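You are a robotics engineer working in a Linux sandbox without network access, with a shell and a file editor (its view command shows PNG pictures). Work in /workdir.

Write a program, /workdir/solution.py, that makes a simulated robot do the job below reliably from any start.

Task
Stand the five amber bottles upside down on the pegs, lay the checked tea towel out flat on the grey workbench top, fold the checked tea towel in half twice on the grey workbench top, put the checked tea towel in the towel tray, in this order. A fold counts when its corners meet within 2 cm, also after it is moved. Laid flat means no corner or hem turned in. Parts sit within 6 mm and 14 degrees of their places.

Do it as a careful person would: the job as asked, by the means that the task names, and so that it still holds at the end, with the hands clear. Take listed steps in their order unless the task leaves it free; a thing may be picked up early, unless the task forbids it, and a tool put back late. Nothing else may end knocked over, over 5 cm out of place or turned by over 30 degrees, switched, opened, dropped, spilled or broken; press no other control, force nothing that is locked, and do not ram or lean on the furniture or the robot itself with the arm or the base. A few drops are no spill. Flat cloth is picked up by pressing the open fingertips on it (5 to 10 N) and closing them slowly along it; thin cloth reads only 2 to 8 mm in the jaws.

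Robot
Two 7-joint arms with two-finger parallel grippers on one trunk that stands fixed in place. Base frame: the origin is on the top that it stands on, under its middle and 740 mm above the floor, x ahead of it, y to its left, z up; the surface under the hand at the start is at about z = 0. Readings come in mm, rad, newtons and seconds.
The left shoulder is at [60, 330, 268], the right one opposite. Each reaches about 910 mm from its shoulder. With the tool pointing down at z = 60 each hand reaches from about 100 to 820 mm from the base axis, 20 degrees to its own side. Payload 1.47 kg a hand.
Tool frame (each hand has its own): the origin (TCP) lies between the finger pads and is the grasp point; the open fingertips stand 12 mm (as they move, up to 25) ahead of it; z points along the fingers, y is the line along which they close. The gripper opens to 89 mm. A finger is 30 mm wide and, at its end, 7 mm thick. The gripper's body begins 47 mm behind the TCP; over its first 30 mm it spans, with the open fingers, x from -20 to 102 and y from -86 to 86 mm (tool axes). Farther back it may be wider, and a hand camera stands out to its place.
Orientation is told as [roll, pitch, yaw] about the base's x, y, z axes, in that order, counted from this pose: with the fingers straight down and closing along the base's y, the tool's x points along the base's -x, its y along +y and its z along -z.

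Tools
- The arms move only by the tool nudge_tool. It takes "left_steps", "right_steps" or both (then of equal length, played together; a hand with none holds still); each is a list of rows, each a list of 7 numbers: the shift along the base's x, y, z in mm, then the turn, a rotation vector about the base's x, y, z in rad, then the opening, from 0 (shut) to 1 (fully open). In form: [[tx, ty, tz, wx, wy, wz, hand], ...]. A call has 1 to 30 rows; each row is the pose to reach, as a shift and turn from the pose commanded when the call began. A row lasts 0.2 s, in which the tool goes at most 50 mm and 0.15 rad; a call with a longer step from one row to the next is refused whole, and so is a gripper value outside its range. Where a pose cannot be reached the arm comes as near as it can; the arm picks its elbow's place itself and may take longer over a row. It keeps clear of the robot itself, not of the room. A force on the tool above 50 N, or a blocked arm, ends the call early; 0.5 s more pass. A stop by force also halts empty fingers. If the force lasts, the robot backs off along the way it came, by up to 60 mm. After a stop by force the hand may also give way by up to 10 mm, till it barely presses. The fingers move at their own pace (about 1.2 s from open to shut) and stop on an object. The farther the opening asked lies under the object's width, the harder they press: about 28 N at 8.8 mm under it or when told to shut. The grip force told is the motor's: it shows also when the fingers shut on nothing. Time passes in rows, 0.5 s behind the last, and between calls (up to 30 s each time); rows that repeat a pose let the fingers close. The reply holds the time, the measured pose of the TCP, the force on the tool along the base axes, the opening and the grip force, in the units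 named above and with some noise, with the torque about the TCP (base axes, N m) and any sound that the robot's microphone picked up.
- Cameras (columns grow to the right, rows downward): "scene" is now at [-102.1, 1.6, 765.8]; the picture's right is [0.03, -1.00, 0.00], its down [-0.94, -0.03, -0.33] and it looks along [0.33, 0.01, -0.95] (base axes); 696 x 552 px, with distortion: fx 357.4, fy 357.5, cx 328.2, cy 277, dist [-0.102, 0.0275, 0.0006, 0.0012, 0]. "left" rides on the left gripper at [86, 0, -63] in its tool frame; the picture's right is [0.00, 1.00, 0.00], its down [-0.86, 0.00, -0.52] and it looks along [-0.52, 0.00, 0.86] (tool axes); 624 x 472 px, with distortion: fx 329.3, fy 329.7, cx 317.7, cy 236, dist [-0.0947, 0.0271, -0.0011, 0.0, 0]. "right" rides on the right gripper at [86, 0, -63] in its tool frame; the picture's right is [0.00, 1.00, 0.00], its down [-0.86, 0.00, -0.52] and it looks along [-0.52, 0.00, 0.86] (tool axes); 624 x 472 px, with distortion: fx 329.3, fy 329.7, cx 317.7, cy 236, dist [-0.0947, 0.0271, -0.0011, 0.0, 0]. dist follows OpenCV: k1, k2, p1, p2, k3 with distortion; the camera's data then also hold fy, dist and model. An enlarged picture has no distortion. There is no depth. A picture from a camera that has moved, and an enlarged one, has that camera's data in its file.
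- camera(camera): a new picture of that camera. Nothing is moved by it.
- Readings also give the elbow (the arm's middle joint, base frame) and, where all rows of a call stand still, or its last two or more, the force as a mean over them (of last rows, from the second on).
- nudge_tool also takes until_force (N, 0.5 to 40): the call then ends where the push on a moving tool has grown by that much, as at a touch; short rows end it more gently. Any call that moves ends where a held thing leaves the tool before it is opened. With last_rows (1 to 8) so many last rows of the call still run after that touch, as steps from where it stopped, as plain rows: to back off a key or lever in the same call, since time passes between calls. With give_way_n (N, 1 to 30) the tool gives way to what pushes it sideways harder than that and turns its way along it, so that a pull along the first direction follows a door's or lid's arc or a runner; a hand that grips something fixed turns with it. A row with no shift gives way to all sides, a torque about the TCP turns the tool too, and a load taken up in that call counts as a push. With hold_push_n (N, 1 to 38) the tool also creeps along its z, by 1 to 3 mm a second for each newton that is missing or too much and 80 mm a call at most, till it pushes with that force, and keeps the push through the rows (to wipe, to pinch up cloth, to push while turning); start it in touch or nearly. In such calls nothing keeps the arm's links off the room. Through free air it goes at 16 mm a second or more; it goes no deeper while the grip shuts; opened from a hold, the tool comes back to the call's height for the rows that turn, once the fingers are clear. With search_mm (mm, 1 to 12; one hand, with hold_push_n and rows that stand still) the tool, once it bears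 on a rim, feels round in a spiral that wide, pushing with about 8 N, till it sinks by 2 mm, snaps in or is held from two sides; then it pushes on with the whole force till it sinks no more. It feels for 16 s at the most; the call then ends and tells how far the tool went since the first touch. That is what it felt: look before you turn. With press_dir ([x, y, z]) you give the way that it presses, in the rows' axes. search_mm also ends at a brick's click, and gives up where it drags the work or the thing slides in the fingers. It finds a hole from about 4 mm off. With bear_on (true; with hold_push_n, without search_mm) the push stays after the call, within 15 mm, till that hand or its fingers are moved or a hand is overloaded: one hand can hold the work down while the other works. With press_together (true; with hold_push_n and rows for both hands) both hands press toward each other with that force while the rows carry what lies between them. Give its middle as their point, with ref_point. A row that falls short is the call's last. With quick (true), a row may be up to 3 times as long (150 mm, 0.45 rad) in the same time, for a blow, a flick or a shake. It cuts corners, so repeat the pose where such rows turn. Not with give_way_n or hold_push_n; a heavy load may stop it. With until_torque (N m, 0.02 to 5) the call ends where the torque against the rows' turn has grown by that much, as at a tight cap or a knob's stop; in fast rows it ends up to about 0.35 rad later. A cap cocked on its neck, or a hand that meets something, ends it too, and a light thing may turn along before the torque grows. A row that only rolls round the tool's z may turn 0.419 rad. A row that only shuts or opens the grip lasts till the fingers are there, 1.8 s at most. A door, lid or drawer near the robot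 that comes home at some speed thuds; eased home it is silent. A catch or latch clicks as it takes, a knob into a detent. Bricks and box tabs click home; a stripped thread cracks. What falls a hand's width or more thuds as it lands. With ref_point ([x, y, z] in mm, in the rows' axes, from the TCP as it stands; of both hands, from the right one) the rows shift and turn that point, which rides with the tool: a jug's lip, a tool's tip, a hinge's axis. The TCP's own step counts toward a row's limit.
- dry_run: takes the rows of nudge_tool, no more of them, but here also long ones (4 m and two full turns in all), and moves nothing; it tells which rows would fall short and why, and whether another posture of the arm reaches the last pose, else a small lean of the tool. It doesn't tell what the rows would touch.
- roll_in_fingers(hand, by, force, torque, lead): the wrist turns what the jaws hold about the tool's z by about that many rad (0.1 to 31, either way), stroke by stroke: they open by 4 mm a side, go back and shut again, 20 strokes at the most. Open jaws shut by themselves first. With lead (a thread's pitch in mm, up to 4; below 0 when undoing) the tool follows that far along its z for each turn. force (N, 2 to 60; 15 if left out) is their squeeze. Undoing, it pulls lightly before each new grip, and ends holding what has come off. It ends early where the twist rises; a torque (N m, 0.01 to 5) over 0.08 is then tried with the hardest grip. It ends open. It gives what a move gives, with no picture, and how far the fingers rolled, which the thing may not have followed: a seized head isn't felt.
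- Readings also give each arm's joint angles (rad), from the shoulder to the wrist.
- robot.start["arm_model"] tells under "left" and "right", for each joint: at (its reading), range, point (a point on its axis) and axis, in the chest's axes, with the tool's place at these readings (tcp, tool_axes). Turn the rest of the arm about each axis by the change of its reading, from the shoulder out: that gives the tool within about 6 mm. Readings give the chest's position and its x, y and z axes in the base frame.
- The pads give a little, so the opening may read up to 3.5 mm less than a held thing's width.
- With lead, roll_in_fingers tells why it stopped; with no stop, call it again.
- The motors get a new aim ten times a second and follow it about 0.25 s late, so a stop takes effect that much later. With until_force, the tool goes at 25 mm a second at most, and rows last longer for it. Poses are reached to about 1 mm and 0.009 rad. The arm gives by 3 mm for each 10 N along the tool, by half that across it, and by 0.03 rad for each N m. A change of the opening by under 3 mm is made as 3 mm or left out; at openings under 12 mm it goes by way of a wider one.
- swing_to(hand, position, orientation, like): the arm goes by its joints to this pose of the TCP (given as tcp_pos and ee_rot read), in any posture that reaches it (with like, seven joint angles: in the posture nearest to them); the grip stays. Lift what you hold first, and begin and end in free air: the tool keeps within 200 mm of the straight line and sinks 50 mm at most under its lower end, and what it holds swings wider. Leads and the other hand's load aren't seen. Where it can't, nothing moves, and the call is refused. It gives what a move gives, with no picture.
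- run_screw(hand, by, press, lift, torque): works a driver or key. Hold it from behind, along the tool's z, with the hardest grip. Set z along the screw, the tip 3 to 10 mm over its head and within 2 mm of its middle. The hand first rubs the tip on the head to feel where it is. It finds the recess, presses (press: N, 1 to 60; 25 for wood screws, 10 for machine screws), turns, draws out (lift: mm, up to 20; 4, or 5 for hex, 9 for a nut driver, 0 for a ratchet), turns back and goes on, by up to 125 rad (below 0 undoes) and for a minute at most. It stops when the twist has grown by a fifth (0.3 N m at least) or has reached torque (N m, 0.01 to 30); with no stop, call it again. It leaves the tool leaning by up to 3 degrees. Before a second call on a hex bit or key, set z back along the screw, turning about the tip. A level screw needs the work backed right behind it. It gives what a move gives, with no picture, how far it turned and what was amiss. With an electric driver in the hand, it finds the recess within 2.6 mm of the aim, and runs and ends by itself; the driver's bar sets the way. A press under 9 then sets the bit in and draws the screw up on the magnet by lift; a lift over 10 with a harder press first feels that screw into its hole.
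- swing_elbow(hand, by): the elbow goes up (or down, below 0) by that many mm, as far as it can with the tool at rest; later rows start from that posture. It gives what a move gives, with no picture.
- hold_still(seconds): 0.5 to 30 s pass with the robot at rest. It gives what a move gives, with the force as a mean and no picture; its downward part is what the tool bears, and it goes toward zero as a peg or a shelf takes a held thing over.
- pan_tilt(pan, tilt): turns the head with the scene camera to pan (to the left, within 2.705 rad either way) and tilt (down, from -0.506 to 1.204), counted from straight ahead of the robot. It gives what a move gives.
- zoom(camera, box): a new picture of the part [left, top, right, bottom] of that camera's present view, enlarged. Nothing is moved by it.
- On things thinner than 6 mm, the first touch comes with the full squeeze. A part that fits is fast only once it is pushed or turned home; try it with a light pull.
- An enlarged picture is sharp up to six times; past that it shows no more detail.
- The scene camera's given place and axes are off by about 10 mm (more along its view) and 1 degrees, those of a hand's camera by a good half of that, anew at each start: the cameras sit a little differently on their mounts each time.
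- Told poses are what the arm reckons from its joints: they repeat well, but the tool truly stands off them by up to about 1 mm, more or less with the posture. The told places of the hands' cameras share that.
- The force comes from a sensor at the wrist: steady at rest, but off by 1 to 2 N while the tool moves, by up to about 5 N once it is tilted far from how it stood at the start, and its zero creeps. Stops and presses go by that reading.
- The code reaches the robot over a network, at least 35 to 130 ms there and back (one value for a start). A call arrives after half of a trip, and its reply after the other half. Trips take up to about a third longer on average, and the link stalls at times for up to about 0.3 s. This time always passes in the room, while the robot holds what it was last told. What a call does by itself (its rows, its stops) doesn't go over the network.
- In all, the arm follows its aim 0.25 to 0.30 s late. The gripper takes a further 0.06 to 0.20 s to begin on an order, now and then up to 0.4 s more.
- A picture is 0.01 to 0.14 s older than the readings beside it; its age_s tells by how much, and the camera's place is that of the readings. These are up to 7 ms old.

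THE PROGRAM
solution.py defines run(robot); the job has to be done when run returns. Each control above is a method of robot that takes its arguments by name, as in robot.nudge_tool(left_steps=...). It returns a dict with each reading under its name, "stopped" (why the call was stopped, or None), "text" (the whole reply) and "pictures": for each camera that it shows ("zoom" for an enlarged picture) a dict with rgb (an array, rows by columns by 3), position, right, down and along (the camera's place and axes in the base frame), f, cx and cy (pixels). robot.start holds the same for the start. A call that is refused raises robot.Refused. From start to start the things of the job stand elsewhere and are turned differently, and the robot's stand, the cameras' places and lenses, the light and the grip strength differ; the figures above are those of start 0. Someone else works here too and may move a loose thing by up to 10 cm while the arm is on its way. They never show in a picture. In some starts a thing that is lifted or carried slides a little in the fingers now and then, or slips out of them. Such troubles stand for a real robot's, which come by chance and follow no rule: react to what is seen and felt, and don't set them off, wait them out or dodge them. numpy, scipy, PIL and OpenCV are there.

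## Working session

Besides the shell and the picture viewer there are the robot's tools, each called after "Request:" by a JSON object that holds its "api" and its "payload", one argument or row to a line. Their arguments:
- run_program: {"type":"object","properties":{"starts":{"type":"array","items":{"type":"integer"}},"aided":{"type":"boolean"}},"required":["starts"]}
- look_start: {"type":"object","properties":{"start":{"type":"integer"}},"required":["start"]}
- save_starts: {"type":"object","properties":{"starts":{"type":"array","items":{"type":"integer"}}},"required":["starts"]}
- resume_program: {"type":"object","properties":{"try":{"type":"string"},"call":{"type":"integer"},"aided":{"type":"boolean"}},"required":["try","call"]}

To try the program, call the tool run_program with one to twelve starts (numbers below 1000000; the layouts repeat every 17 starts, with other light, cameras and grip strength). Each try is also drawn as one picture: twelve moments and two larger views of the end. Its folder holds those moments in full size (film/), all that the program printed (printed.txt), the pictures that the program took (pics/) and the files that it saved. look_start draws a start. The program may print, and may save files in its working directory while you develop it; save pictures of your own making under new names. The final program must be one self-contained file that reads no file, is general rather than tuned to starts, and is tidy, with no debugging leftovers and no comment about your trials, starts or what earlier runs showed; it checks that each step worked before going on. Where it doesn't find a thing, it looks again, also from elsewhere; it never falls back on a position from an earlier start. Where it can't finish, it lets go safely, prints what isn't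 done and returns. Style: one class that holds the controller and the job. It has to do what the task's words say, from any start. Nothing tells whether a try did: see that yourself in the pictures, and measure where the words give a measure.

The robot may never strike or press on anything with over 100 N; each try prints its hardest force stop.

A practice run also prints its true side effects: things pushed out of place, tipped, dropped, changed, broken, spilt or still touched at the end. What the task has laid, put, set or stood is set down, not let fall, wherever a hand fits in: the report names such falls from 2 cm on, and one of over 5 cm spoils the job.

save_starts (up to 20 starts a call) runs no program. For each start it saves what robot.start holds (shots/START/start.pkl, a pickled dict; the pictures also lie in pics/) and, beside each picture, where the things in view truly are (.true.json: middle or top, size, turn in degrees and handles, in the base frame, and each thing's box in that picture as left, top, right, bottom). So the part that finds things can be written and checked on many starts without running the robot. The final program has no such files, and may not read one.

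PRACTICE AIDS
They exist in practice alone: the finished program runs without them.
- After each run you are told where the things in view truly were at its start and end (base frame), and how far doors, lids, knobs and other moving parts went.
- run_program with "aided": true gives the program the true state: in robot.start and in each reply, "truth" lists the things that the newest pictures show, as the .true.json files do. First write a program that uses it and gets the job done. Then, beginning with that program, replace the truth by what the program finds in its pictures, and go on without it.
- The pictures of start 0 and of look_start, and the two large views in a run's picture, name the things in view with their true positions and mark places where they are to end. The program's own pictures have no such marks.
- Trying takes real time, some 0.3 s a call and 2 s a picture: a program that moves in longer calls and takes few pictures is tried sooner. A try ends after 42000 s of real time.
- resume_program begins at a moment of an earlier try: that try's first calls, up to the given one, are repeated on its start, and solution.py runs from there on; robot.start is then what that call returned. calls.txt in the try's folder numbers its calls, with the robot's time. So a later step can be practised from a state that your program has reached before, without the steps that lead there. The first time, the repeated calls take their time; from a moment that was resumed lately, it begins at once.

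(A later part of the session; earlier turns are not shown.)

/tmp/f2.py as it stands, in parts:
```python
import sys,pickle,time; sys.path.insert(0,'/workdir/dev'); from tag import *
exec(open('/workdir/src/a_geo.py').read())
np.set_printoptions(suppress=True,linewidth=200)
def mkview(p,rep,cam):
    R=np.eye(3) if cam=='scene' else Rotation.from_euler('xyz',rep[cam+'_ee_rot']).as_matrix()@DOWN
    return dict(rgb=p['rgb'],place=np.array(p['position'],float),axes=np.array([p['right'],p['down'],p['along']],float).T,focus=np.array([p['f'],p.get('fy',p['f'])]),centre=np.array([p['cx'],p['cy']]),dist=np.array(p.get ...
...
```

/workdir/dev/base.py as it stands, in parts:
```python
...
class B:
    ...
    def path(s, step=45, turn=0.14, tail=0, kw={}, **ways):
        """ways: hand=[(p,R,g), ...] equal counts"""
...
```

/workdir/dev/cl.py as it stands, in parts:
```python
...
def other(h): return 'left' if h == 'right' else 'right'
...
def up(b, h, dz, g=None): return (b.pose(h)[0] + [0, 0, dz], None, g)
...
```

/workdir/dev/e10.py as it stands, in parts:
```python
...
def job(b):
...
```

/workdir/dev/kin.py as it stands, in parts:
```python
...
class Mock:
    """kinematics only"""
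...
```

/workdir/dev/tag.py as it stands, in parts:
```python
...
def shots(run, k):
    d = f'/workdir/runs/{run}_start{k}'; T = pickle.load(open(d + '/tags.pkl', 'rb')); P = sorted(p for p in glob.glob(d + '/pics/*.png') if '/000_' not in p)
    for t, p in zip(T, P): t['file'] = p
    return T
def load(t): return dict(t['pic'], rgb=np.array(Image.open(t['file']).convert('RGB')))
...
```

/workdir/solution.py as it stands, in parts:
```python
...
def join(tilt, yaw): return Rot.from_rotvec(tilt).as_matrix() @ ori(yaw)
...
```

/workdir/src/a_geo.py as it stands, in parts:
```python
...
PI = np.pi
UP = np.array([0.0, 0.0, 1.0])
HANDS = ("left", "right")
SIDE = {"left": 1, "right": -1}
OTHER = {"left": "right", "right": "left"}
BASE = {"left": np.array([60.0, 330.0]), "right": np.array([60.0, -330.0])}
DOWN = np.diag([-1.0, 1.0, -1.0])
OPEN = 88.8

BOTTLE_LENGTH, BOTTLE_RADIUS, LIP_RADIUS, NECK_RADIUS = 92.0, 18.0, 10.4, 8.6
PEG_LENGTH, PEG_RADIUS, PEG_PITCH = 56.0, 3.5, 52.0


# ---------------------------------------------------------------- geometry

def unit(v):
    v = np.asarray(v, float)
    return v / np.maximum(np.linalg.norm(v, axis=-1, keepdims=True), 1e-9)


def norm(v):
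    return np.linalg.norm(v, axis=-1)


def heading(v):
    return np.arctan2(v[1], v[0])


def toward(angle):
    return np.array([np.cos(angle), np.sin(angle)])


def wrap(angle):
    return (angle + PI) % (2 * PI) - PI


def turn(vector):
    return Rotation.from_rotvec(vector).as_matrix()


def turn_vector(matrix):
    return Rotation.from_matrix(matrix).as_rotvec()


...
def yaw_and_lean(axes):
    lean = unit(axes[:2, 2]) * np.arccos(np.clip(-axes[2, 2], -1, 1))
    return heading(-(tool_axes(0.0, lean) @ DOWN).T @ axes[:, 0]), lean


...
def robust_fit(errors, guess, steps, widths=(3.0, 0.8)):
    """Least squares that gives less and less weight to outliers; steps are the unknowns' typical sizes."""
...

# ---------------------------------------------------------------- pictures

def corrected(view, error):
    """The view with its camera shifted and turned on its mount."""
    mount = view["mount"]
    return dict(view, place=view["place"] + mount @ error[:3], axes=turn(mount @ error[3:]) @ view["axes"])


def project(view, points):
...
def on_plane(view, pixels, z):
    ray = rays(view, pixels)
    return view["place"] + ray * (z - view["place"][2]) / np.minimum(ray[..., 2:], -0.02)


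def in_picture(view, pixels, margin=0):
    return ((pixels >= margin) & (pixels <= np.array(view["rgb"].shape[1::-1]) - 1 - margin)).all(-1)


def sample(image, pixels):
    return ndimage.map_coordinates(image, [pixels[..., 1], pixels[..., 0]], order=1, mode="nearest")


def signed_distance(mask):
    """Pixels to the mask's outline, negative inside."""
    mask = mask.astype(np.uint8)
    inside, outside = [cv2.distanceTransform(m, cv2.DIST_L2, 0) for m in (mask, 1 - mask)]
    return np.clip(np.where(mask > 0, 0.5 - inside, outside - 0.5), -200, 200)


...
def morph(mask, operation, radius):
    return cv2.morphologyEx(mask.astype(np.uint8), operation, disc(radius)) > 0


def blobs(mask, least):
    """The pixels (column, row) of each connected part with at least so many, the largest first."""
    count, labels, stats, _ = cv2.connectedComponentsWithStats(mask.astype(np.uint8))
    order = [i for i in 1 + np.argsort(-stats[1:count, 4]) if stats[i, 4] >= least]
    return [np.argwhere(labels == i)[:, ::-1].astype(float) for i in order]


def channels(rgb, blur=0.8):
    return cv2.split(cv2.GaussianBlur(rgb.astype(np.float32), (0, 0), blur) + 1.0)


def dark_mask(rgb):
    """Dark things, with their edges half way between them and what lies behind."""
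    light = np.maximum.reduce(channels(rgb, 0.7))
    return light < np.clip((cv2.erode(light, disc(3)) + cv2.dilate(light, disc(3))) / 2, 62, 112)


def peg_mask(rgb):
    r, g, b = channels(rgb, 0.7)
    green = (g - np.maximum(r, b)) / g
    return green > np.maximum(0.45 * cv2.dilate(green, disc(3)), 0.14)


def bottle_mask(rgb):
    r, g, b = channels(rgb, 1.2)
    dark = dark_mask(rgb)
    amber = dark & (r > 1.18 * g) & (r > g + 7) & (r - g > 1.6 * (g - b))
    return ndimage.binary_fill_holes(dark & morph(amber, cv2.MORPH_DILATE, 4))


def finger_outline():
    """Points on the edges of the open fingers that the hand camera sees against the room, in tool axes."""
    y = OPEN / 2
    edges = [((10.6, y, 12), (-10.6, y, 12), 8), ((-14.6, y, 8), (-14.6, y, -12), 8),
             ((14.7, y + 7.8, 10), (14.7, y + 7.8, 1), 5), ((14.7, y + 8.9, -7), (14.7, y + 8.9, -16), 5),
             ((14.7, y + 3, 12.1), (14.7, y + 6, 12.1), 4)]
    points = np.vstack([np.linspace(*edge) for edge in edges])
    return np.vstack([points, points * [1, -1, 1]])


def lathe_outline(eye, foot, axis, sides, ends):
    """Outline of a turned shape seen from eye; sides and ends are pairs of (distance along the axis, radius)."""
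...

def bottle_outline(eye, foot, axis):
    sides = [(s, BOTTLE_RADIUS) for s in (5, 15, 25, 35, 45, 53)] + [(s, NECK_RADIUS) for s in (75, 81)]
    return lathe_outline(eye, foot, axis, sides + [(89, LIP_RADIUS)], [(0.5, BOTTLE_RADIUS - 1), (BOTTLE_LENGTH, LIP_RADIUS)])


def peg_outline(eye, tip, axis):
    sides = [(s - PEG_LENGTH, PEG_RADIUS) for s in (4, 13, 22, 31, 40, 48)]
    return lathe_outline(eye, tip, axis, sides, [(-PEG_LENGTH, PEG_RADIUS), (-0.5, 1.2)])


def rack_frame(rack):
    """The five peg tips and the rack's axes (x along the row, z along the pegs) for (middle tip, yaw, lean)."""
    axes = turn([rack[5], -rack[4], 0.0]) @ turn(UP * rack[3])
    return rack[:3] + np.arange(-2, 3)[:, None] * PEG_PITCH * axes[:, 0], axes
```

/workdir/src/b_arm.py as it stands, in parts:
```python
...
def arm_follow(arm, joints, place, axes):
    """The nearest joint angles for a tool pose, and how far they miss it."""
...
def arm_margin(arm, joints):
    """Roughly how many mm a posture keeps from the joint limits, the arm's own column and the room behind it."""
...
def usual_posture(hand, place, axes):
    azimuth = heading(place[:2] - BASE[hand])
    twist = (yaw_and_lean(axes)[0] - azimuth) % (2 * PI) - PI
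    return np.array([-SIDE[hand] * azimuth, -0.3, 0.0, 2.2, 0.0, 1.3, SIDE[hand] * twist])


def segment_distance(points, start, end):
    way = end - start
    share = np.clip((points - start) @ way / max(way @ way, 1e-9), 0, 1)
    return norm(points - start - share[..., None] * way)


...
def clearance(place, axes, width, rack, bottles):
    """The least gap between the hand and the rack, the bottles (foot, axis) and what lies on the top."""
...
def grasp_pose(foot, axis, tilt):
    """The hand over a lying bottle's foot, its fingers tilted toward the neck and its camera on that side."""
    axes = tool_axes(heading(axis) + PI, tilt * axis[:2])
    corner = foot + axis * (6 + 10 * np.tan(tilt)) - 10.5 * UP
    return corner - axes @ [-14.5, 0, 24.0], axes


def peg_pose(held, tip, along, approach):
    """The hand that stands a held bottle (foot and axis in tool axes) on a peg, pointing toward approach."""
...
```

```bash
cd /workdir; cat > src/c_ctl.py <<'E'


class Job:
    """The controller and the job."""

    def __init__(self, robot):
        self.robot = robot
        self.now = robot.start
        self.width = {hand: min(OPEN, self.now[hand + "_gripper_width"]) for hand in HANDS}
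        self.camera_error = {camera: np.zeros(6) for camera in (*HANDS, "scene")}
        chest = np.array(self.now["chest position"], float)
        self.arms = {hand: dict(at=np.array(m["at"]), range=np.array(m["range"]), point=m["point"] + chest,
                                axis=unit(m["axis"]), tcp=m["tcp"] + chest,
                                tool_axes=Rotation.from_matrix(np.array(m["tool_axes"]).T).as_matrix())
                     for hand, m in ((hand, robot.start["arm_model"][hand]) for hand in HANDS)}
        self.rack = None
        self.rack_views = []
        self.filled = []
        self.bottles = []

    # ------------------------------------------------------------ controller

    def call(self, name, **arguments):
        reply = getattr(self.robot, name)(**arguments)
        if "left_tcp_pos" in reply:
            self.now = reply
        return reply

    def pose(self, hand):
        return (np.array(self.now[hand + "_tcp_pos"], float),
                Rotation.from_euler("xyz", self.now[hand + "_ee_rot"]).as_matrix() @ DOWN)

    def place(self, hand):
        return self.pose(hand)[0]

    def joints(self, hand):
        return np.array(self.now[hand + "_joint angles"], float)

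    def gap(self, hand):
        return self.now[hand + "_gripper_width"]

    def rows(self, options=None, **rows):
        """Plays rows of (shift, turn, opening in mm); tells whether they ran to their end."""
        steps = {hand + "_steps": [[*map(float, row[:6]), float(np.clip(row[6] / OPEN, 0, 1))] for row in table]
                 for hand, table in rows.items()}
        stopped = self.call("nudge_tool", **steps, **(options or {}))["stopped"]
        for hand, table in rows.items():
            self.width[hand] = table[-1][6]
        return not stopped

    def trace(self, step, ways):
        """Cuts ways of (place, axes, opening) into rows; None keeps a value. The wrist never turns through its stop."""
        last, traced = {}, {hand: [] for hand in ways}
        for hand in ways:
            place, axes = self.pose(hand)
            yaw, lean = yaw_and_lean(axes)
            near = heading(place[:2] - BASE[hand]) + PI + SIDE[hand] * (self.joints(hand)[6] - self.joints(hand)[4])
            last[hand] = np.r_[place, lean, near + wrap(yaw - near), self.width[hand]]
        for poses in zip(*ways.values()):
            goal = {hand: last[hand].copy() for hand in ways}
            for target, (hand, (place, axes, width)) in zip(goal.values(), zip(ways, poses)):
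                if place is not None:
                    target[:3] = place
                if axes is not None:
                    yaw, target[3:5] = yaw_and_lean(axes)
                    near = heading(target[:2] - BASE[hand]) + PI
                    target[5] = near + wrap(yaw - near)
                if width is not None:
                    target[6] = last[hand][6] = width
            change = [goal[hand] - last[hand] for hand in ways]
            count = int(max(max(norm(c[:3]) / step, (norm(c[3:5]) + abs(c[5]) * min(1, norm(c[3:5]))) / 0.14,
                                norm(c[3:6]) / 0.135) for c in change)) + 1
            for hand in ways:
                traced[hand] += [(s[:3], tool_axes(s[5], s[3:5]), s[6]) for s in np.linspace(last[hand], goal[hand], count + 1)[1:]]
            last = goal
        return traced

    def attempt(self, step=45, rest=0, options=None, **ways):
        """Moves the hands along their ways together; tells whether they got there."""
        traced = {hand: poses + poses[-1:] * rest for hand, poses in self.trace(step, ways).items()}
        origin = {hand: self.pose(hand) for hand in ways}
        for first in range(0, len(next(iter(traced.values()))), 30):
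            part = {hand: poses[first:first + 30] for hand, poses in traced.items()}
            rows = {hand: [[*(place - origin[hand][0]), *turn_vector(axes @ origin[hand][1].T), width]
                           for place, axes, width in poses] for hand, poses in part.items()}
            if not self.rows(options, **rows) or any(norm(self.place(h) - part[h][-1][0]) > 15 for h in ways):
                return False
            origin = {hand: part[hand][-1][:2] for hand in ways}
        return True

    def go(self, step=45, rest=0, **ways):
        if not self.attempt(step, rest, **ways):
            raise RuntimeError("a move ended early: %s" % self.now["stopped"])

    def raised(self, hand, by, width=None):
        return self.place(hand) + by * UP, None, width

    def grip(self, hand, width):
        self.rows(**{hand: [[0, 0, 0, 0, 0, 0, width]]})

    def over(self, hand, place, yaw, width=None, tuck=0.0):
        """A pose with the fingers as upright as the arm allows there."""
        place = np.array(place, float)
        out = place[:2] - BASE[hand]
        twist = np.clip((SIDE[hand] * (yaw - heading(out)) + 0.4) % (2 * PI) - 0.4, 0.55, 2 * PI - 0.55)
        near = np.interp(norm(out) + np.interp(place[2], [80, 180], [40, 0]), [110, 150, 200, 250, 300], [0.85, 0.72, 0.5, 0.25, 0])
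        far = max(0.0, norm(out) - np.interp(place[2], [30, 200, 300, 400, 480, 560], [680, 650, 610, 530, 460, 350])) / 260
        return place, tool_axes(heading(out) + SIDE[hand] * twist, far * unit(out) - [near + tuck, 0]), width

    def swing(self, hand, pose):
        """Goes to a pose by the joints, into the posture that the arm usually has there."""
        place, axes = pose[:2]
        self.call("swing_to", hand=hand, position=place.tolist(), like=usual_posture(hand, place, axes).tolist(),
                  orientation=Rotation.from_matrix(axes @ DOWN).as_euler("xyz").tolist())

    def reach_margin(self, hand, place, axes):
        joints, miss = arm_follow(self.arms[hand], usual_posture(hand, place, axes), place, axes)
        return arm_margin(self.arms[hand], joints) - 10 * max(0.0, miss - 1)

    # ------------------------------------------------------------ cameras

    def view(self, camera, picture):
        tcp, mount = (np.zeros(3), np.eye(3)) if camera == "scene" else self.pose(camera)
        return corrected(dict(rgb=picture["rgb"], place=np.array(picture["position"], float), tcp=tcp, mount=mount,
                              axes=np.array([picture["right"], picture["down"], picture["along"]], float).T,
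                              focus=np.array([picture["f"], picture.get("fy", picture["f"])], float),
                              centre=np.array([picture["cx"], picture["cy"]], float),
                              dist=np.array(picture.get("dist", [0] * 5), float)), self.camera_error[camera])

    def look(self, camera):
        return self.view(camera, self.call("camera", camera=camera)["pictures"][camera])

    def look_from(self, hand, place, yaw):
        self.go(rest=1, **{hand: [self.over(hand, place, yaw)]})
        return self.look(hand)

    def finger_errors(self, views):
        """How far the open fingers' outline lies off in these views, as a function of the camera's error."""
        distance = signed_distance(dark_mask(np.maximum.reduce([view["rgb"] for view in views])))
        view = views[-1]
        points = view["tcp"] + finger_outline() @ view["mount"].T

        def errors(error):
            if error.ndim > 1:
                return sample(distance, project(view, points - error[:, None] @ view["mount"].T))
            return np.r_[sample(distance, project(corrected(view, error), points)), error[:3] / 8, error[3:] / 0.004]
        return errors

    def calibrate(self, hand, views):
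        """Finds where the hand's camera really sits from its own fingers; returns the views corrected."""
        errors = self.finger_errors(views)
        shifts = np.mgrid[(slice(-18, 19, 1.5),) * 3].reshape(3, -1).T
        shift = shifts[np.minimum(np.abs(errors(shifts)), 8).sum(1).argmin()]
        error = robust_fit(errors, np.r_[shift, 0, 0, 0], CAMERA_STEPS)
        self.camera_error[hand] += error
        return [corrected(view, error) for view in views]
E
cat > src/d_bottles.py <<'E'

    # ------------------------------------------------------------ finding the rack and the bottles

    def free_pegs(self):
        return [peg for peg in range(5) if peg not in self.filled]

    def standing(self):
        tips, frame = rack_frame(self.rack)
        return [(tips[peg] + (BOTTLE_LENGTH - PEG_LENGTH) * frame[:, 2], -frame[:, 2]) for peg in self.filled]

    def peg_errors(self, view, rack, pegs, outline=True):
        """Pixels between the green in a view and the pegs' outlines (or middle lines); NaN outside the picture."""
        if "pegs" not in view:
            view["pegs"] = signed_distance(peg_mask(view["rgb"]))
        tips, frame = rack_frame(rack)
        if outline:
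            points, depth = np.vstack([peg_outline(view["place"], tips[peg], frame[:, 2]) for peg in pegs]), 0.0
        else:
            points = np.vstack([tips[pegs] - s * frame[:, 2] for s in (1, 4, 20, 36, 52, PEG_LENGTH)])
            depth = view["focus"][0] * np.repeat([0.5, 2, 3, 3, 3, 3], len(pegs)) / norm(points - view["place"])
        pixels = project(view, points)
        return np.where(in_picture(view, pixels), sample(view["pegs"], pixels) + depth, np.nan)

    def fit_rack(self, views, rack):
        pegs = self.free_pegs()
        start = rack
        for outline, widths in ((False, (10, 3)), (True, (2, 0.8))):
            rack = robust_fit(lambda r: np.nan_to_num(np.concatenate(
                [self.peg_errors(view, r, pegs, outline) for view in views] + [(r - start) / [30, 30, 10, 0.05, 0.1, 0.1]])),
                rack, RACK_STEPS, widths)
        return rack

    def peg_match(self, view, rack, pegs):
        """The share of these pegs' outline that the view confirms."""
        errors = self.peg_errors(view, rack, pegs)
        return np.sum(np.abs(np.nan_to_num(errors, nan=99)) < 2.2) / max(8, np.isfinite(errors).sum())

    def search_rack(self, views, centre):
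        """The rack pose near a place that best explains the free pegs and the bottles on the others."""
        yaws = np.arange(0, PI, 0.06) if self.rack is None else self.rack[3] + np.arange(-0.7, 0.71, 0.05)
        height = 90.0 if self.rack is None else self.rack[2]
        grid = np.stack(np.meshgrid(*[c + np.arange(-96, 97, 6.0) for c in centre[:2]], yaws), -1).reshape(-1, 3)
        cost = np.zeros(len(grid))
        for view in views:
            distances = [signed_distance(mask(view["rgb"])) for mask in (peg_mask, bottle_mask)]
            for peg in range(5):
                xy = grid[:, :2] + (peg - 2) * PEG_PITCH * toward(grid[:, 2]).T
                for below in (8, 45):
                    pixels = project(view, np.c_[xy, np.full(len(grid), height - below)])
                    distance = np.clip(sample(distances[peg in self.filled], pixels), 0, 25)
                    cost += np.where(in_picture(view, pixels), distance, 12)
        x, y, yaw = grid[cost.argmin()]
        return np.array([x, y, height, yaw, 0.0, 0.0])

    def seen_pegs(self, view):
        """Rough places of the peg-like green spots in a view."""
        places = []
        for pixels in blobs(peg_mask(view["rgb"]), 8):
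            place = on_plane(view, pixels.mean(0), 65)
            if 25 < len(pixels) * (norm(place - view["place"]) / view["focus"][0]) ** 2 < 700 and 120 < place[0] < 650:
                places.append(place)
        return np.array(places).reshape(-1, 3)

    def survey_rack(self, hand, centre, calibrate=False):
        """Looks at the rack from three sides; tells whether it was found."""
        azimuth = heading(centre[:2] - BASE[hand])
        views = [self.look_from(hand, [*(centre[:2] + 15 * toward(azimuth)), 255], azimuth + PI + twist) for twist in (-1.2, 0, 1.2)]
        if calibrate:
            views = self.calibrate(hand, views)
        rack = self.fit_rack(views, self.search_rack(views, centre))
        pegs = self.free_pegs()
        match = sorted(self.peg_match(view, rack, pegs) for view in views)
        self.log("rack", rack, match)  # DEV
        if match[1] < 0.55:
            return False
        if calibrate:
            fingers = self.finger_errors(views)
            both = robust_fit(lambda x: np.nan_to_num(np.concatenate(
                [fingers(x[:6])] + [self.peg_errors(corrected(view, x[:6]), x[6:], pegs) for view in views])),
                np.r_[np.zeros(6), rack], CAMERA_STEPS + RACK_STEPS, (0.8,))
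            self.camera_error[hand] += both[:6]
            views, rack = [corrected(view, both[:6]) for view in views], both[6:]
            self.log("cal", self.camera_error[hand], rack)  # DEV
        self.rack, self.rack_views = rack, views
        return True

    def find_rack(self, hand, calibrate=False):
        """Looks for the pegs from the head, then from over the arm's half of the bench."""
        spots = self.seen_pegs(self.look("scene"))
        for y in (0, 0, 130, -130):
            if len(spots) < min(3, len(self.free_pegs())):
                spots = self.seen_pegs(self.look_from(hand, [400, BASE[hand][1] + y, 330], PI))
            if len(spots) and self.survey_rack(hand, np.median(spots, 0), calibrate):
                return
            spots = []
        raise RuntimeError("the pegs were not found")

    def fit_bottle(self, view, pixels):
        """The foot and axis of a lying bottle that fills these pixels, or None."""
        points = on_plane(view, pixels, 27)
        spread = points - points.mean(0)
        axis = np.linalg.svd(spread, full_matrices=False)[2][0]
        axis *= np.sign(np.sum((spread @ axis) ** 3))
        if not (75 < np.ptp(spread @ axis) < 135 and np.ptp(spread @ np.cross(UP, axis)) < 62):
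            return None
        mask = np.zeros(view["rgb"].shape[:2], bool)
        mask[tuple(pixels.astype(int).T[::-1])] = True
        distance = signed_distance(mask)

        def errors(x):
            return sample(distance, project(view, bottle_outline(view["place"], x[:3], np.r_[toward(x[3]), 0])))
        x = robust_fit(errors, np.r_[points.mean(0) - 39 * axis, heading(axis)], [1, 1, 1, 0.01])
        self.log("bottle", x, np.percentile(np.abs(errors(x)), 70))  # DEV
        if np.percentile(np.abs(errors(x)), 70) > 2.0 or not 8 < x[2] < 45:
            return None
        level = min((BOTTLE_RADIUS, BOTTLE_RADIUS + 8.5), key=lambda z: abs(z - x[2]))
        if abs(level - x[2]) < 6:
            x = np.insert(robust_fit(lambda y: errors(np.insert(y, 2, level)), x[[0, 1, 3]], [1, 1, 0.01]), 2, level)
        return x[:3], np.r_[toward(x[3]), 0]

    def seen_bottles(self, view):
        mask = morph(bottle_mask(view["rgb"]), cv2.MORPH_OPEN, 2)
        fits = [self.fit_bottle(view, pixels) for pixels in blobs(mask, 700) if in_picture(view, pixels, 2).all()]
        return [fit for fit in fits if fit]

    def note_bottles(self, seen):
        self.bottles = [old for old in self.bottles
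                        if all(norm(old[0] + 46 * old[1] - foot - 46 * axis) > 30 for foot, axis in seen)] + seen

    def find_bottles(self, hand):
        """Looks over the places where the head sees amber, then round the rack, till all lying bottles are known."""
        scene = self.look("scene")
        spots = [on_plane(scene, pixels.mean(0), 27) for pixels in blobs(bottle_mask(scene["rgb"]), 120)]
        spots = [s for s in spots if norm(s - self.rack[:3]) < 380 and all(norm((s - b[0])[:2]) > 50 for b in self.standing())]
        centre = np.mean(spots, 0)[:2] if spots else self.rack[:2] + [150, 0]
        self.bottles = []
        for shift in ((0, 0), (0, -90), (0, 90), (-110, 0), (-90, -150), (-90, 150)):
            self.note_bottles(self.seen_bottles(self.look_from(hand, [*(centre + shift), 250], PI)))
            if len(self.bottles) >= len(self.free_pegs()):
                return
        if not self.bottles:
            raise RuntimeError("no lying bottle was found")

    # ------------------------------------------------------------ standing the bottles on the pegs

    def plan_bottle(self, hand, bottle, peg, others):
        """The room, grasp tilt and way of approach that leave most room for this bottle and peg."""
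        tips, frame = rack_frame(self.rack)
        choices = []
        for tilt in np.radians([14, 18, 22, 26, 31, 36]):
            place, axes = grasp_pose(*bottle, tilt)
            room = min(clearance(place, axes, 42, self.rack, others) + 5, self.reach_margin(hand, place, axes) + 25, 16)
            held = (axes.T @ (bottle[0] - place), axes.T @ bottle[1])
            inward = heading(BASE[hand] - tips[peg, :2])
            for swerve in np.radians(np.arange(-90, 91, 12)):
                pose = peg_pose(held, tips[peg], frame[:, 2], inward + swerve)
                least = min(room, clearance(*pose, 46, self.rack, others))
                choices.append((least - 3 * abs(swerve) - 6 * abs(tilt - 0.5), least, tilt, inward + swerve, pose))
        for _, least, tilt, approach, pose in sorted(choices, key=lambda choice: -choice[0])[:40]:
            if self.reach_margin(hand, *pose) > -10:
                return least, tilt, approach
        return -99.0, 0.4, PI

    def plan_order(self, hand):
        """Pairs of bottle and peg, each taken from the end of its row that leaves most room."""
        tips, frame = rack_frame(self.rack)
        row = sorted(self.bottles, key=lambda bottle: bottle[0][1])
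        orders = []
        for bottles in (row, row[::-1]):
            for pegs in (self.free_pegs(), self.free_pegs()[::-1]):
                stood, rooms = self.standing(), []
                for i, (bottle, peg) in enumerate(zip(bottles, pegs)):
                    rooms.append(self.plan_bottle(hand, bottle, peg, bottles[i + 1:] + stood)[0])
                    stood.append((tips[peg] + (BOTTLE_LENGTH - PEG_LENGTH) * frame[:, 2], -frame[:, 2]))
                orders.append((min(rooms) + 0.3 * np.mean(rooms), list(zip(bottles, pegs))))
                self.log("order", pegs, np.round(rooms))  # DEV
        return max(orders, key=lambda order: order[0])[1]

    def pick_bottle(self, hand, bottle, peg):
        """Returns how the bottle lies in the hand and the way to its peg, or None where it wasn't picked up."""
        def nearest(bottles):
            return min(bottles, key=lambda other: norm(other[0] - bottle[0]))

        def others():
            return [other for other in self.bottles if other is not bottle] + self.standing()

        bottle = nearest(self.bottles)
        place, axes = grasp_pose(*bottle, self.plan_bottle(hand, bottle, peg, others())[1])
        self.go(rest=1, **{hand: [(np.r_[place[:2], 200], axes, 50), (place + 80 * UP, None, None)]})
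        seen = self.seen_bottles(self.look(hand))
        if not seen or norm(nearest(seen)[0] - bottle[0]) > 25:
            return None
        self.note_bottles(seen)
        bottle = nearest(seen)
        room, tilt, approach = self.plan_bottle(hand, bottle, peg, others())
        self.log("plan", peg, room, np.degrees([tilt, approach]))  # DEV
        if room < -4:
            return None
        place, axes = grasp_pose(*bottle, tilt)
        beside = min([segment_distance(place, foot, foot + 55 * axis) for foot, axis in others()], default=99)
        width = float(np.clip(beside - 11, 42, 52))
        self.go(**{hand: [(place + 45 * UP, axes, width)]})
        if not self.attempt(5, options=dict(until_force=6), **{hand: [(place, axes, None)]}) and norm(self.place(hand) - place) > 4:
            return None
        self.grip(hand, 0)
        if not 30 < self.gap(hand) < 40:
            self.grip(hand, width)
            return None
        place, axes = self.pose(hand)
        foot = axes.T @ (bottle[0] - place) * [1, 0, 1]
        self.bottles = [other for other in self.bottles if other is not bottle]
        return (foot, unit(axes.T @ bottle[1] * [1, 0, 1])), approach

    def fit_held(self, view, held):
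        """How the bottle now lies in the hand, and the share of its neck's outline that the view confirms."""
        distance = signed_distance(bottle_mask(view["rgb"]))
        mouth = held[0] + BOTTLE_LENGTH * held[1]

        def lie(x):
            axis = turn([0, x[3], 0]) @ turn([0, 0, x[4]]) @ held[1]
            return mouth + x[:3] - BOTTLE_LENGTH * axis, axis

        def errors(x):
            foot, axis = lie(x)
            points = bottle_outline(view["place"], view["tcp"] + view["mount"] @ foot, view["mount"] @ axis, True)
            return sample(distance, project(view, points))

        def slid(along, across, angle):
            """Moves in the jaws, turning about their middle."""
            arm = (BOTTLE_LENGTH - 18) * held[1]
            return np.r_[along * held[1] + across * np.cross([0, 1, 0], held[1]) + turn([0, angle, 0]) @ arm - arm, angle, 0]

        guesses = [slid(a, b, c) for a in range(-9, 19, 3) for b in (-4, 0, 4) for c in np.arange(-0.4, 0.41, 0.05)]
        guess = min(guesses, key=lambda x: np.minimum(np.abs(errors(x)), 12).mean() + 0.05 * norm(x[:3]))
        x = robust_fit(lambda x: np.r_[errors(x), x[[0, 2]] / 6, x[3] / 0.05, lie(x)[0][1] / 0.7], guess, [1, 1, 1, 0.01, 0.01])
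        self.log("held", x, np.mean(np.abs(errors(x)) < 2.5))  # DEV
        return lie(x), np.mean(np.abs(errors(x)) < 2.5)

    def over_peg(self, held, peg, approach, height):
        """The pose that holds the bottle's mouth so high over the peg's tip."""
        tips, frame = rack_frame(self.rack)
        place, axes = peg_pose(held, tips[peg], frame[:, 2], approach)
        return place + (PEG_LENGTH + height) * frame[:, 2], axes, None

    def thread_bottle(self, hand, held, peg, approach):
        """Lowers the held bottle over the peg; tells whether it stands on the rack."""
        self.go(rest=1, **{hand: [self.over_peg(held, peg, approach, 75)]})
        seen, match = self.fit_held(self.look(hand), held)
        held = seen if match > 0.5 else held
        if not self.attempt(5, 1, dict(until_force=6), **{hand: [self.over_peg(held, peg, approach, 10)]}):
            return False
        view = self.look(hand)
        rack = self.fit_rack(self.rack_views[-2:] + [view], self.rack)
        self.log("close", rack - self.rack, self.peg_match(view, rack, [peg]))  # DEV
        if self.peg_match(view, rack, [peg]) < 0.4:
            return False
        self.rack = rack
        seen, match = self.fit_held(view, held)
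        held = seen if match > 0.7 else held
        self.go(**{hand: [self.over_peg(held, peg, approach, 5)]})
        self.look(hand)  # DEV
        for depth, step in ((16, 2.5), (PEG_LENGTH - 7, 5), (PEG_LENGTH - 0.5, 1.5)):
            if not self.attempt(step, options=dict(until_force=4), **{hand: [self.over_peg(held, peg, approach, -depth)]}):
                break
        return norm(self.place(hand) - self.over_peg(held, peg, approach, -PEG_LENGTH)[0]) < 14

    def stands(self, view, peg):
        """Whether the view shows amber round the peg, up to a bottle's height."""
        tips, frame = rack_frame(self.rack)
        pixels = project(view, tips[peg] + np.outer([-20, -10, 0, 10, 20], frame[:, 2]))
        return sample(bottle_mask(view["rgb"]).astype(float), pixels).mean() > 0.7

    def stand_bottle(self, hand, bottle, peg):
        """One bottle from the board onto its peg; tells whether that worked."""
        picked = self.pick_bottle(hand, bottle, peg)
        if not picked:
            self.go(**{hand: [self.raised(hand, 200 - self.place(hand)[2])]})
            return False
        held, approach = picked
        self.attempt(25, **{hand: [self.raised(hand, 30), self.raised(hand, 200)]})
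        for _ in range(4):
            if self.gap(hand) < 28:
                return False
            if self.thread_bottle(hand, held, peg, approach):
                break
            self.go(20, **{hand: [(self.place(hand) + 90 * rack_frame(self.rack)[1][:, 2], None, None)]})
            self.find_rack(hand)
            held = self.fit_held(self.look(hand), held)[0]
        else:
            raise RuntimeError("a bottle does not go onto its peg")
        self.grip(hand, 46)
        tips, frame = rack_frame(self.rack)
        self.go(20, **{hand: [(self.place(hand) + 60 * frame[:, 2], None, None)]})
        self.go(**{hand: [self.raised(hand, 60, OPEN)]})
        view = self.look_from(hand, [*(tips[peg, :2] + [45, 0]), 255], PI)
        self.log("stands", self.stands(view, peg))  # DEV
        if not self.stands(view, peg):
            return False
        self.filled.append(peg)
        if self.free_pegs():
            self.rack, self.rack_views = self.fit_rack([view], self.rack), [view]
        return True

    def stand_bottles(self):
        spots = self.seen_pegs(self.view("scene", self.robot.start["pictures"]["scene"]))
        hand = "left" if len(spots) and np.median(spots[:, 1]) > 0 else "right"
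        self.swing(OTHER[hand], self.over(OTHER[hand], [440, BASE[OTHER[hand]][1], 320], PI))
        self.swing(hand, self.over(hand, [480, BASE[hand][1] + 60 * SIDE[hand], 300], PI))
        for round_number in range(6):
            self.find_rack(hand, calibrate=round_number == 0)
            self.find_bottles(hand)
            if all(self.stand_bottle(hand, bottle, peg) for bottle, peg in self.plan_order(hand)) and not self.free_pegs():
                return
            self.grip(hand, OPEN)
        raise RuntimeError("%d bottles are not on their pegs" % len(self.free_pegs()))
E
python3 - <<'E'
import re
p='/workdir/src/a_geo.py'; s=open(p).read()
s=s.replace('''PEG_LENGTH, PEG_RADIUS, PEG_PITCH = 56.0, 3.5, 52.0
''','''PEG_LENGTH, PEG_RADIUS, PEG_PITCH = 56.0, 3.5, 52.0
CAMERA_STEPS = [1, 1, 1, 0.004, 0.004, 0.004]
RACK_STEPS = [1, 1, 1, 0.01, 0.01, 0.01]
''')
a=s.index('def bottle_outline'); b=s.index('def peg_outline')
s=s[:a]+'''def bottle_outline(eye, foot, axis, upper_part=False):
    body = [(s, BOTTLE_RADIUS) for s in ((41, 45, 49, 53) if upper_part else (5, 15, 25, 35, 45, 53))]
    neck = [(77, NECK_RADIUS), (81, NECK_RADIUS), (87, LIP_RADIUS), (90, LIP_RADIUS)]
    points = lathe_outline(eye, foot, axis, body + neck, [(0.5, BOTTLE_RADIUS - 1), (BOTTLE_LENGTH, LIP_RADIUS)])
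    return np.delete(points, np.s_[-10:-5], 0) if upper_part else points


'''+s[b:]
open(p,'w').write(s)
E
cat > /tmp/f3.py <<'E'
import sys,pickle,time; sys.path.insert(0,'/workdir/dev'); sys.path.insert(0,'/tmp')
from f2 import *
# profile of the bottle from the outward views
prof=[]
for k in (13,9,5,3,2,7,12,0,11,14):
    T=shots('013',k); t=[t for t in T if t['tag']=='hand3'][0]; v=corrected(mkview(load(t),t['rep'],'right'),pickle.load(open(f'/tmp/cal{k}.pkl','rb'))[:6])
    m=morph(bottle_mask(v['rgb']),cv2.MORPH_OPEN,2); sd=signed_distance(m)
    for b in [b for b in T[0]['truth'] if 'bottle' in b['name']]:
        u=np.r_[toward(np.radians(b['yaw']-90)),0]; a=np.array(b['centre'])-46*u
        def err(x): return sample(sd,project(v,bottle_outline(v['place'],np.r_[x[:2],26.5],np.r_[toward(x[2]),0])))
        x=robust_fit(err,np.r_[a[:2],heading(u)],[1,1,.01]); a2=np.r_[x[:2],26.5]; u2=np.r_[toward(x[2]),0]
        row=[]
        for s in range(0,96,2):
            c=a2+s*u2; n=unit(np.cross(u2,c-v['place'])); rr=np.arange(0,22,.1); row.append(np.mean([(sample(sd,project(v,c+sg*rr[:,None]*n))<0).sum()*.1 for sg in (1,-1)]))
        prof.append(np.r_[row,err(x)*norm(a2-v['place'])/330,(a2-a)[:2]])
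P=np.median(prof,0); print(dict(zip(range(0,96,2),P[:48].round(1).tolist()))); print(P[48:].round(1)); print(np.std(prof,0)[-2:])
E
python3 /tmp/f3.py
```

```text
{0: 16.5, 2: 17.4, 4: 17.4, 6: 17.4, 8: 17.4, 10: 17.6, 12: 17.6, 14: 17.6, 16: 17.5, 18: 17.5, 20: 17.5, 22: 17.5, 24: 17.5, 26: 17.6, 28: 17.6, 30: 17.6, 32: 17.6, 34: 17.5, 36: 17.6, 38: 17.6, 40: 17.6, 42: 17.6, 44: 17.6, 46: 17.7, 48: 17.7, 50: 17.6, 52: 17.6, 54: 17.6, 56: 17.5, 58: 17.0, 60: 16.5, 62: 15.9, 64: 14.6, 66: 12.8, 68: 10.9, 70: 9.4, 72: 8.9, 74: 8.7, 76: 8.7, 78: 8.6, 80: 8.6, 82: 8.6, 84: 8.7, 86: 9.6, 88: 10.0, 90: 10.0, 92: 5.1, 94: 0.0}
[ 0.6  0.4  0.4  0.5  0.4  0.4 -0.   0.   0.6  0.5  0.6  0.4  0.4  0.4  0.4  0.4  0.  -0.1  0.4  0.6  0.7  0.6  0.4  0.5  0.7  0.4  0.2  0.3  0.2  0.4  0.5  0.2]
[0.52587607 1.09070429]
```

```bash
cd /workdir; sed -i 's/= 92.0, 18.0, 10.4, 8.6/= 92.0, 17.8, 10.2, 8.7/' src/a_geo.py
cat > src/z_dev.py <<'E'


# ======== development harness
import pickle, time, traceback
LOG, TAGS = [], []
np.set_printoptions(suppress=True, precision=3, linewidth=250)
def _log(self, *a):
    LOG.append('   ' + ' '.join(str(np.round(x, 2).tolist() if isinstance(x, (np.ndarray, float)) else x) for x in a))
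_call = Job.call
def _dev_call(self, name, **kw):
    t = time.time(); self.n = getattr(self, 'n', 0) + 1
    r = _call(self, name, **kw)
    hs = [h for h in HANDS if h + '_steps' in kw or kw.get('hand') == h]
    who = [f.name for f in traceback.extract_stack()[:-1] if f.name not in ('go', 'attempt', 'rows', 'look', 'look_from', '<listcomp>', 'swing', 'grip', 'zoom', '<lambda>')][-1]
    LOG.append('#%d %s %s t=%.1f r%.0f %s %s' % (self.n, who, name[:5], self.now['time'], time.time() - t, (r.get('stopped') or '')[:150],
               ' '.join('%s%s%s F%s w%s q%s' % (h[0], r[h + '_tcp_pos'], r[h + '_ee_rot'], r[h + '_ft_force'], r[h + '_gripper_width'], np.round(r[h + '_joint angles'], 2).tolist()) for h in hs)))
    for key in r:
        if 'sound' in key or 'hear' in key: LOG.append('   SOUND %s' % r[key])
    if r.get('pictures'):
        self.truth = r.get('truth', [])
        for c, p in r['pictures'].items():
            TAGS.append(dict(tag=getattr(self, 'tag', None) or who, n=self.n, cam=kw.get('camera'), truth=self.truth, err=self.camera_error[kw.get('camera')].copy(), pic={k: v for k, v in p.items() if k != 'rgb'},
                             rep={k: v for k, v in self.now.items() if k not in ('pictures', 'text', 'truth')}))
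        self.tag = None
    return r
Job.log, Job.call = _log, _dev_call
def run(robot):
    job = Job(robot)
    try:
        experiment(job)
    except Exception:
        LOG.append(traceback.format_exc()); print(traceback.format_exc()[-400:])
    finally:
        open('log.txt', 'w').write('\n'.join(LOG) + '\n'); pickle.dump(TAGS, open('tags.pkl', 'wb'))
E
cat > src/x1.py <<'E'
def experiment(job):
    job.stand_bottles()
    job.look('scene')
E
cat > build.sh <<'E'
#!/bin/bash
# build.sh xN : development build with experiment xN
cd /workdir; cat src/[a-h]_*.py src/z_dev.py src/$1.py > solution.py; python3 -m py_compile solution.py
E
chmod +x build.sh; ./build.sh x1
cat > /tmp/t1.py <<'E'
import sys,pickle,time; sys.path.insert(0,'/workdir/dev'); from tag import *
from kin import Mock
exec(open('/workdir/solution.py').read())
def mk(job,t):
    job.now=t['rep']; return job.view(t['cam'],load(t))
for k in map(int,sys.argv[1:]):
    T=shots('013',k); m=Mock(k,False); job=Job(m); LOG.clear(); t0=time.time()
    V=[t for t in T if t['tag'].startswith('hand')]; it=iter(V)
    job.look_from=lambda *a: mk(job,next(it))
    sp=job.seen_pegs(job.view('scene',m.start['pictures']['scene'])); print(k,len(sp),np.median(sp,0))
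    print(job.survey_rack('right',np.median(sp,0),True),time.time()-t0)
    job.bottles=job.seen_bottles(mk(job,V[1])); print(len(job.bottles),time.time()-t0)
    if len(job.bottles)==5: o=job.plan_order('right'); print(time.time()-t0)
    print('\n'.join(LOG))
E
python3 /tmp/t1.py 13 1 3 12
```

```text
13 5 [ 243.971 -234.547   65.   ]
True 1.9812185764312744
5 2.3099522590637207
3.8043899536132812
   rack [228.36, -243.04, 96.27, 1.49, -0.01, 0.0] [np.float64(0.8181818181818182), np.float64(0.9545454545454546), np.float64(1.0)]
   cal [0.96, -3.83, -5.88, 0.0, 0.01, 0.01] [227.03, -243.36, 93.87, 1.49, 0.0, -0.0]
   bottle [361.91, -190.93, 23.34, -0.14] 0.31771857
   bottle [354.96, -239.68, 24.69, -0.15] 0.3163613
   bottle [332.5, -395.97, 25.6, -0.16] 0.54719234
   bottle [347.42, -291.4, 24.14, -0.14] 0.35333994
   bottle [340.15, -342.96, 24.54, -0.15] 0.3562723
   order [0, 1, 2, 3, 4] [13.0, 13.0, 15.0, 13.0, 16.0]
   order [4, 3, 2, 1, 0] [13.0, 12.0, 15.0, 13.0, 16.0]
   order [0, 1, 2, 3, 4] [13.0, 15.0, 15.0, 13.0, 13.0]
   order [4, 3, 2, 1, 0] [13.0, 15.0, 11.0, 8.0, 13.0]
1 4 [ 225.817 -326.642   65.   ]
True 1.5311572551727295
5 1.8931777477264404
3.411874294281006
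   rack [231.92, -355.99, 88.06, 1.57, 0.21, 0.01] [np.float64(1.0), np.float64(1.0), np.float64(1.0)]
   cal [1.4, 1.61, -1.79, -0.01, -0.01, 0.01] [232.64, -355.74, 89.82, 1.57, 0.21, 0.01]
   bottle [418.42, -483.74, 30.59, 0.01] 1.0399528
   bottle [415.91, -431.51, 26.75, 0.02] 0.40697253
   bottle [413.4, -327.89, 26.33, 0.02] 0.32545298
   bottle [414.65, -379.92, 25.54, 0.02] 0.43009895
   bottle [412.33, -278.79, 25.36, 0.02] 0.3675046
   order [0, 1, 2, 3, 4] [16.0, 15.0, 16.0, 13.0, 10.0]
   order [4, 3, 2, 1, 0] [16.0, 15.0, 16.0, 13.0, 10.0]
   order [0, 1, 2, 3, 4] [13.0, 16.0, 15.0, 16.0, -4.0]
   order [4, 3, 2, 1, 0] [13.0, 16.0, 15.0, 16.0, -4.0]
3 5 [ 270.335 -256.284   65.   ]
True 1.8284168243408203
5 2.133272886276245
3.4388275146484375
   rack [263.9, -240.71, 92.28, 2.87, -0.01, 0.0] [np.float64(0.9818181818181818), np.float64(1.0), np.float64(1.0)]
   cal [1.67, 1.25, 1.05, 0.0, -0.0, 0.0] [264.22, -240.66, 93.01, 2.87, -0.01, -0.0]
   bottle [419.72, -166.29, 20.26, -0.06] 0.5077873
   bottle [407.51, -375.25, 22.76, -0.07] 0.629694
   bottle [417.0, -215.92, 21.48, -0.06] 0.4111957
   bottle [410.69, -320.93, 22.3, -0.06] 0.564154
   bottle [413.61, -268.48, 22.02, -0.06] 0.79328257
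   order [0, 1, 2, 3, 4] [16.0, 3.0, -16.0, 4.0, 16.0]
   order [4, 3, 2, 1, 0] [16.0, 15.0, 14.0, 14.0, 16.0]
   order [0, 1, 2, 3, 4] [14.0, 3.0, -16.0, 3.0, 16.0]
   order [4, 3, 2, 1, 0] [14.0, 16.0, 14.0, 16.0, 16.0]
12 5 [ 367.843 -371.61    65.   ]
True 1.9505553245544434
5 2.2994863986968994
3.6568825244903564
   rack [368.89, -359.32, 90.49, 1.63, -0.02, -0.0] [np.float64(0.8363636363636363), np.float64(0.8454545454545455), np.float64(0.9818181818181818)]
   cal [6.1, 2.15, 13.37, -0.01, -0.01, 0.01] [368.82, -359.69, 93.87, 1.64, -0.0, 0.0]
   bottle [407.08, -217.3, 23.84, 0.07] 0.4822591
   bottle [403.9, -167.44, 24.03, 0.06] 0.28183532
   bottle [410.39, -269.4, 23.27, 0.07] 0.42089495
   bottle [416.71, -376.6, 21.76, 0.06] 0.33675474
   bottle [413.49, -320.88, 22.1, 0.06] 0.35212713
   order [0, 1, 2, 3, 4] [13.0, 14.0, 15.0, 13.0, 16.0]
   order [4, 3, 2, 1, 0] [13.0, 9.0, -5.0, -3.0, 16.0]
   order [0, 1, 2, 3, 4] [14.0, 8.0, 14.0, -3.0, -11.0]
   order [4, 3, 2, 1, 0] [14.0, -11.0, -5.0, -5.0, -11.0]
```

```bash
cd /workdir; python3 - <<'E'
p='/workdir/src/d_bottles.py'; s=open(p).read()
a=s.index("        distance = signed_distance(mask)\n\n        def errors(x):\n            return sample(distance, project(view, bottle_outline(view[\"place\"], x[:3]"); b=s.index("    def seen_bottles")
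s=s[:a]+'''        distance = signed_distance(mask)
        level = BOTTLE_RADIUS + BOARD_HEIGHT * (wood_mask(view["rgb"])[(distance > 3) & (distance < 14)].mean() > 0.25)

        def errors(x):
            outline = bottle_outline(view["place"], np.r_[x[:2], level], np.r_[toward(x[2]), 0])
            return np.r_[sample(distance, project(view, outline)) - x[3], x[3]]
        x = robust_fit(errors, np.r_[(points.mean(0) - 39 * axis)[:2], heading(axis), 0], [1, 1, 0.01, 0.3])
        self.log("bottle", x, level, np.percentile(np.abs(errors(x)), 70))  # DEV
        if np.percentile(np.abs(errors(x)), 70) > 2.0 or abs(x[3]) > 3:
            return None
        return np.r_[x[:2], level], np.r_[toward(x[2]), 0]

'''+s[b:]
open(p,'w').write(s)
p='/workdir/src/a_geo.py'; s=open(p).read()
s=s.replace('CAMERA_STEPS = [','BOARD_HEIGHT = 8.7\nCAMERA_STEPS = [').replace('def finger_outline','''def wood_mask(rgb):
    r, g, b = channels(rgb)
    return (r > 1.08 * g) & (g > 1.15 * b)


def finger_outline''')
open(p,'w').write(s)
p='/workdir/src/z_dev.py'; s=open(p).read()
s=s.replace("isinstance(x, (np.ndarray, float))","isinstance(x, (np.ndarray, float, np.floating)) or isinstance(x, list) and x and isinstance(x[0], float)")
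open(p,'w').write(s)
E
./build.sh x1; python3 /tmp/t1.py 3 9 0 2| grep -v order
```

```text
3 5 [ 270.335 -256.284   65.   ]
True 1.59883451461792
5 1.7852623462677002
3.0888125896453857
   rack [263.9, -240.71, 92.28, 2.87, -0.01, 0.0] [0.98, 1.0, 1.0]
   cal [1.67, 1.25, 1.05, 0.0, -0.0, 0.0] [264.22, -240.66, 93.01, 2.87, -0.01, -0.0]
   bottle [420.25, -168.03, -0.06, 0.85] 26.5 0.36
   bottle [407.92, -374.05, -0.07, 0.55] 26.5 0.52
   bottle [417.44, -216.58, -0.06, 0.74] 26.5 0.46
   bottle [411.18, -319.94, -0.06, 0.71] 26.5 0.25
   bottle [414.12, -268.29, -0.06, 0.83] 26.5 0.36
9 5 [ 302.072 -339.314   65.   ]
True 0.9152774810791016
5 1.149195909500122
2.8216233253479004
   rack [281.92, -338.96, 96.17, 1.82, -0.0, -0.0] [0.95, 1.0, 1.0]
   cal [-2.81, 3.29, 9.48, 0.0, 0.0, 0.01] [281.36, -338.45, 94.69, 1.82, 0.0, 0.0]
   bottle [410.5, -406.34, 0.06, -0.14] 26.5 0.46
   bottle [406.62, -352.37, 0.07, -0.0] 26.5 0.27
   bottle [399.34, -250.17, 0.09, -0.11] 26.5 0.49
   bottle [403.02, -300.35, 0.07, 0.21] 26.5 0.3
   bottle [395.89, -199.64, 0.07, 0.14] 26.5 0.36
0 5 [ 264.193 -333.152   65.   ]
True 1.533104419708252
5 1.7837953567504883
3.2862489223480225
   rack [280.45, -317.11, 95.33, 1.36, -0.08, 0.04] [0.67, 0.76, 0.96]
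   cal [1.97, -2.59, 3.35, -0.0, 0.01, 0.0] [277.58, -317.68, 93.18, 1.36, -0.01, 0.0]
   bottle [406.44, -393.85, -0.01, -0.01] 26.5 0.69
   bottle [404.73, -238.1, 0.02, 0.18] 26.5 0.44
   bottle [404.1, -188.71, 0.01, 0.38] 26.5 0.3
   bottle [405.81, -340.19, 0.01, 0.31] 26.5 0.28
   bottle [405.23, -288.75, 0.01, 0.31] 26.5 0.39
2 4 [ 302.117 -258.762   65.   ]
True 1.3650941848754883
5 1.5627939701080322
2.7788000106811523
   rack [307.18, -230.03, 92.3, 1.43, -0.01, 0.0] [0.98, 1.0, 1.0]
   cal [1.7, 6.49, -5.77, 0.01, -0.0, 0.0] [307.21, -229.14, 92.73, 1.43, -0.01, 0.0]
   bottle [399.93, -193.81, -0.15, 0.43] 26.5 0.39
   bottle [392.63, -241.92, -0.15, 0.35] 26.5 0.35
   bottle [384.87, -292.74, -0.16, 0.28] 26.5 0.29
   bottle [368.68, -397.5, -0.16, 0.29] 26.5 0.4
   bottle [377.05, -344.09, -0.15, 0.35] 26.5 0.34
```

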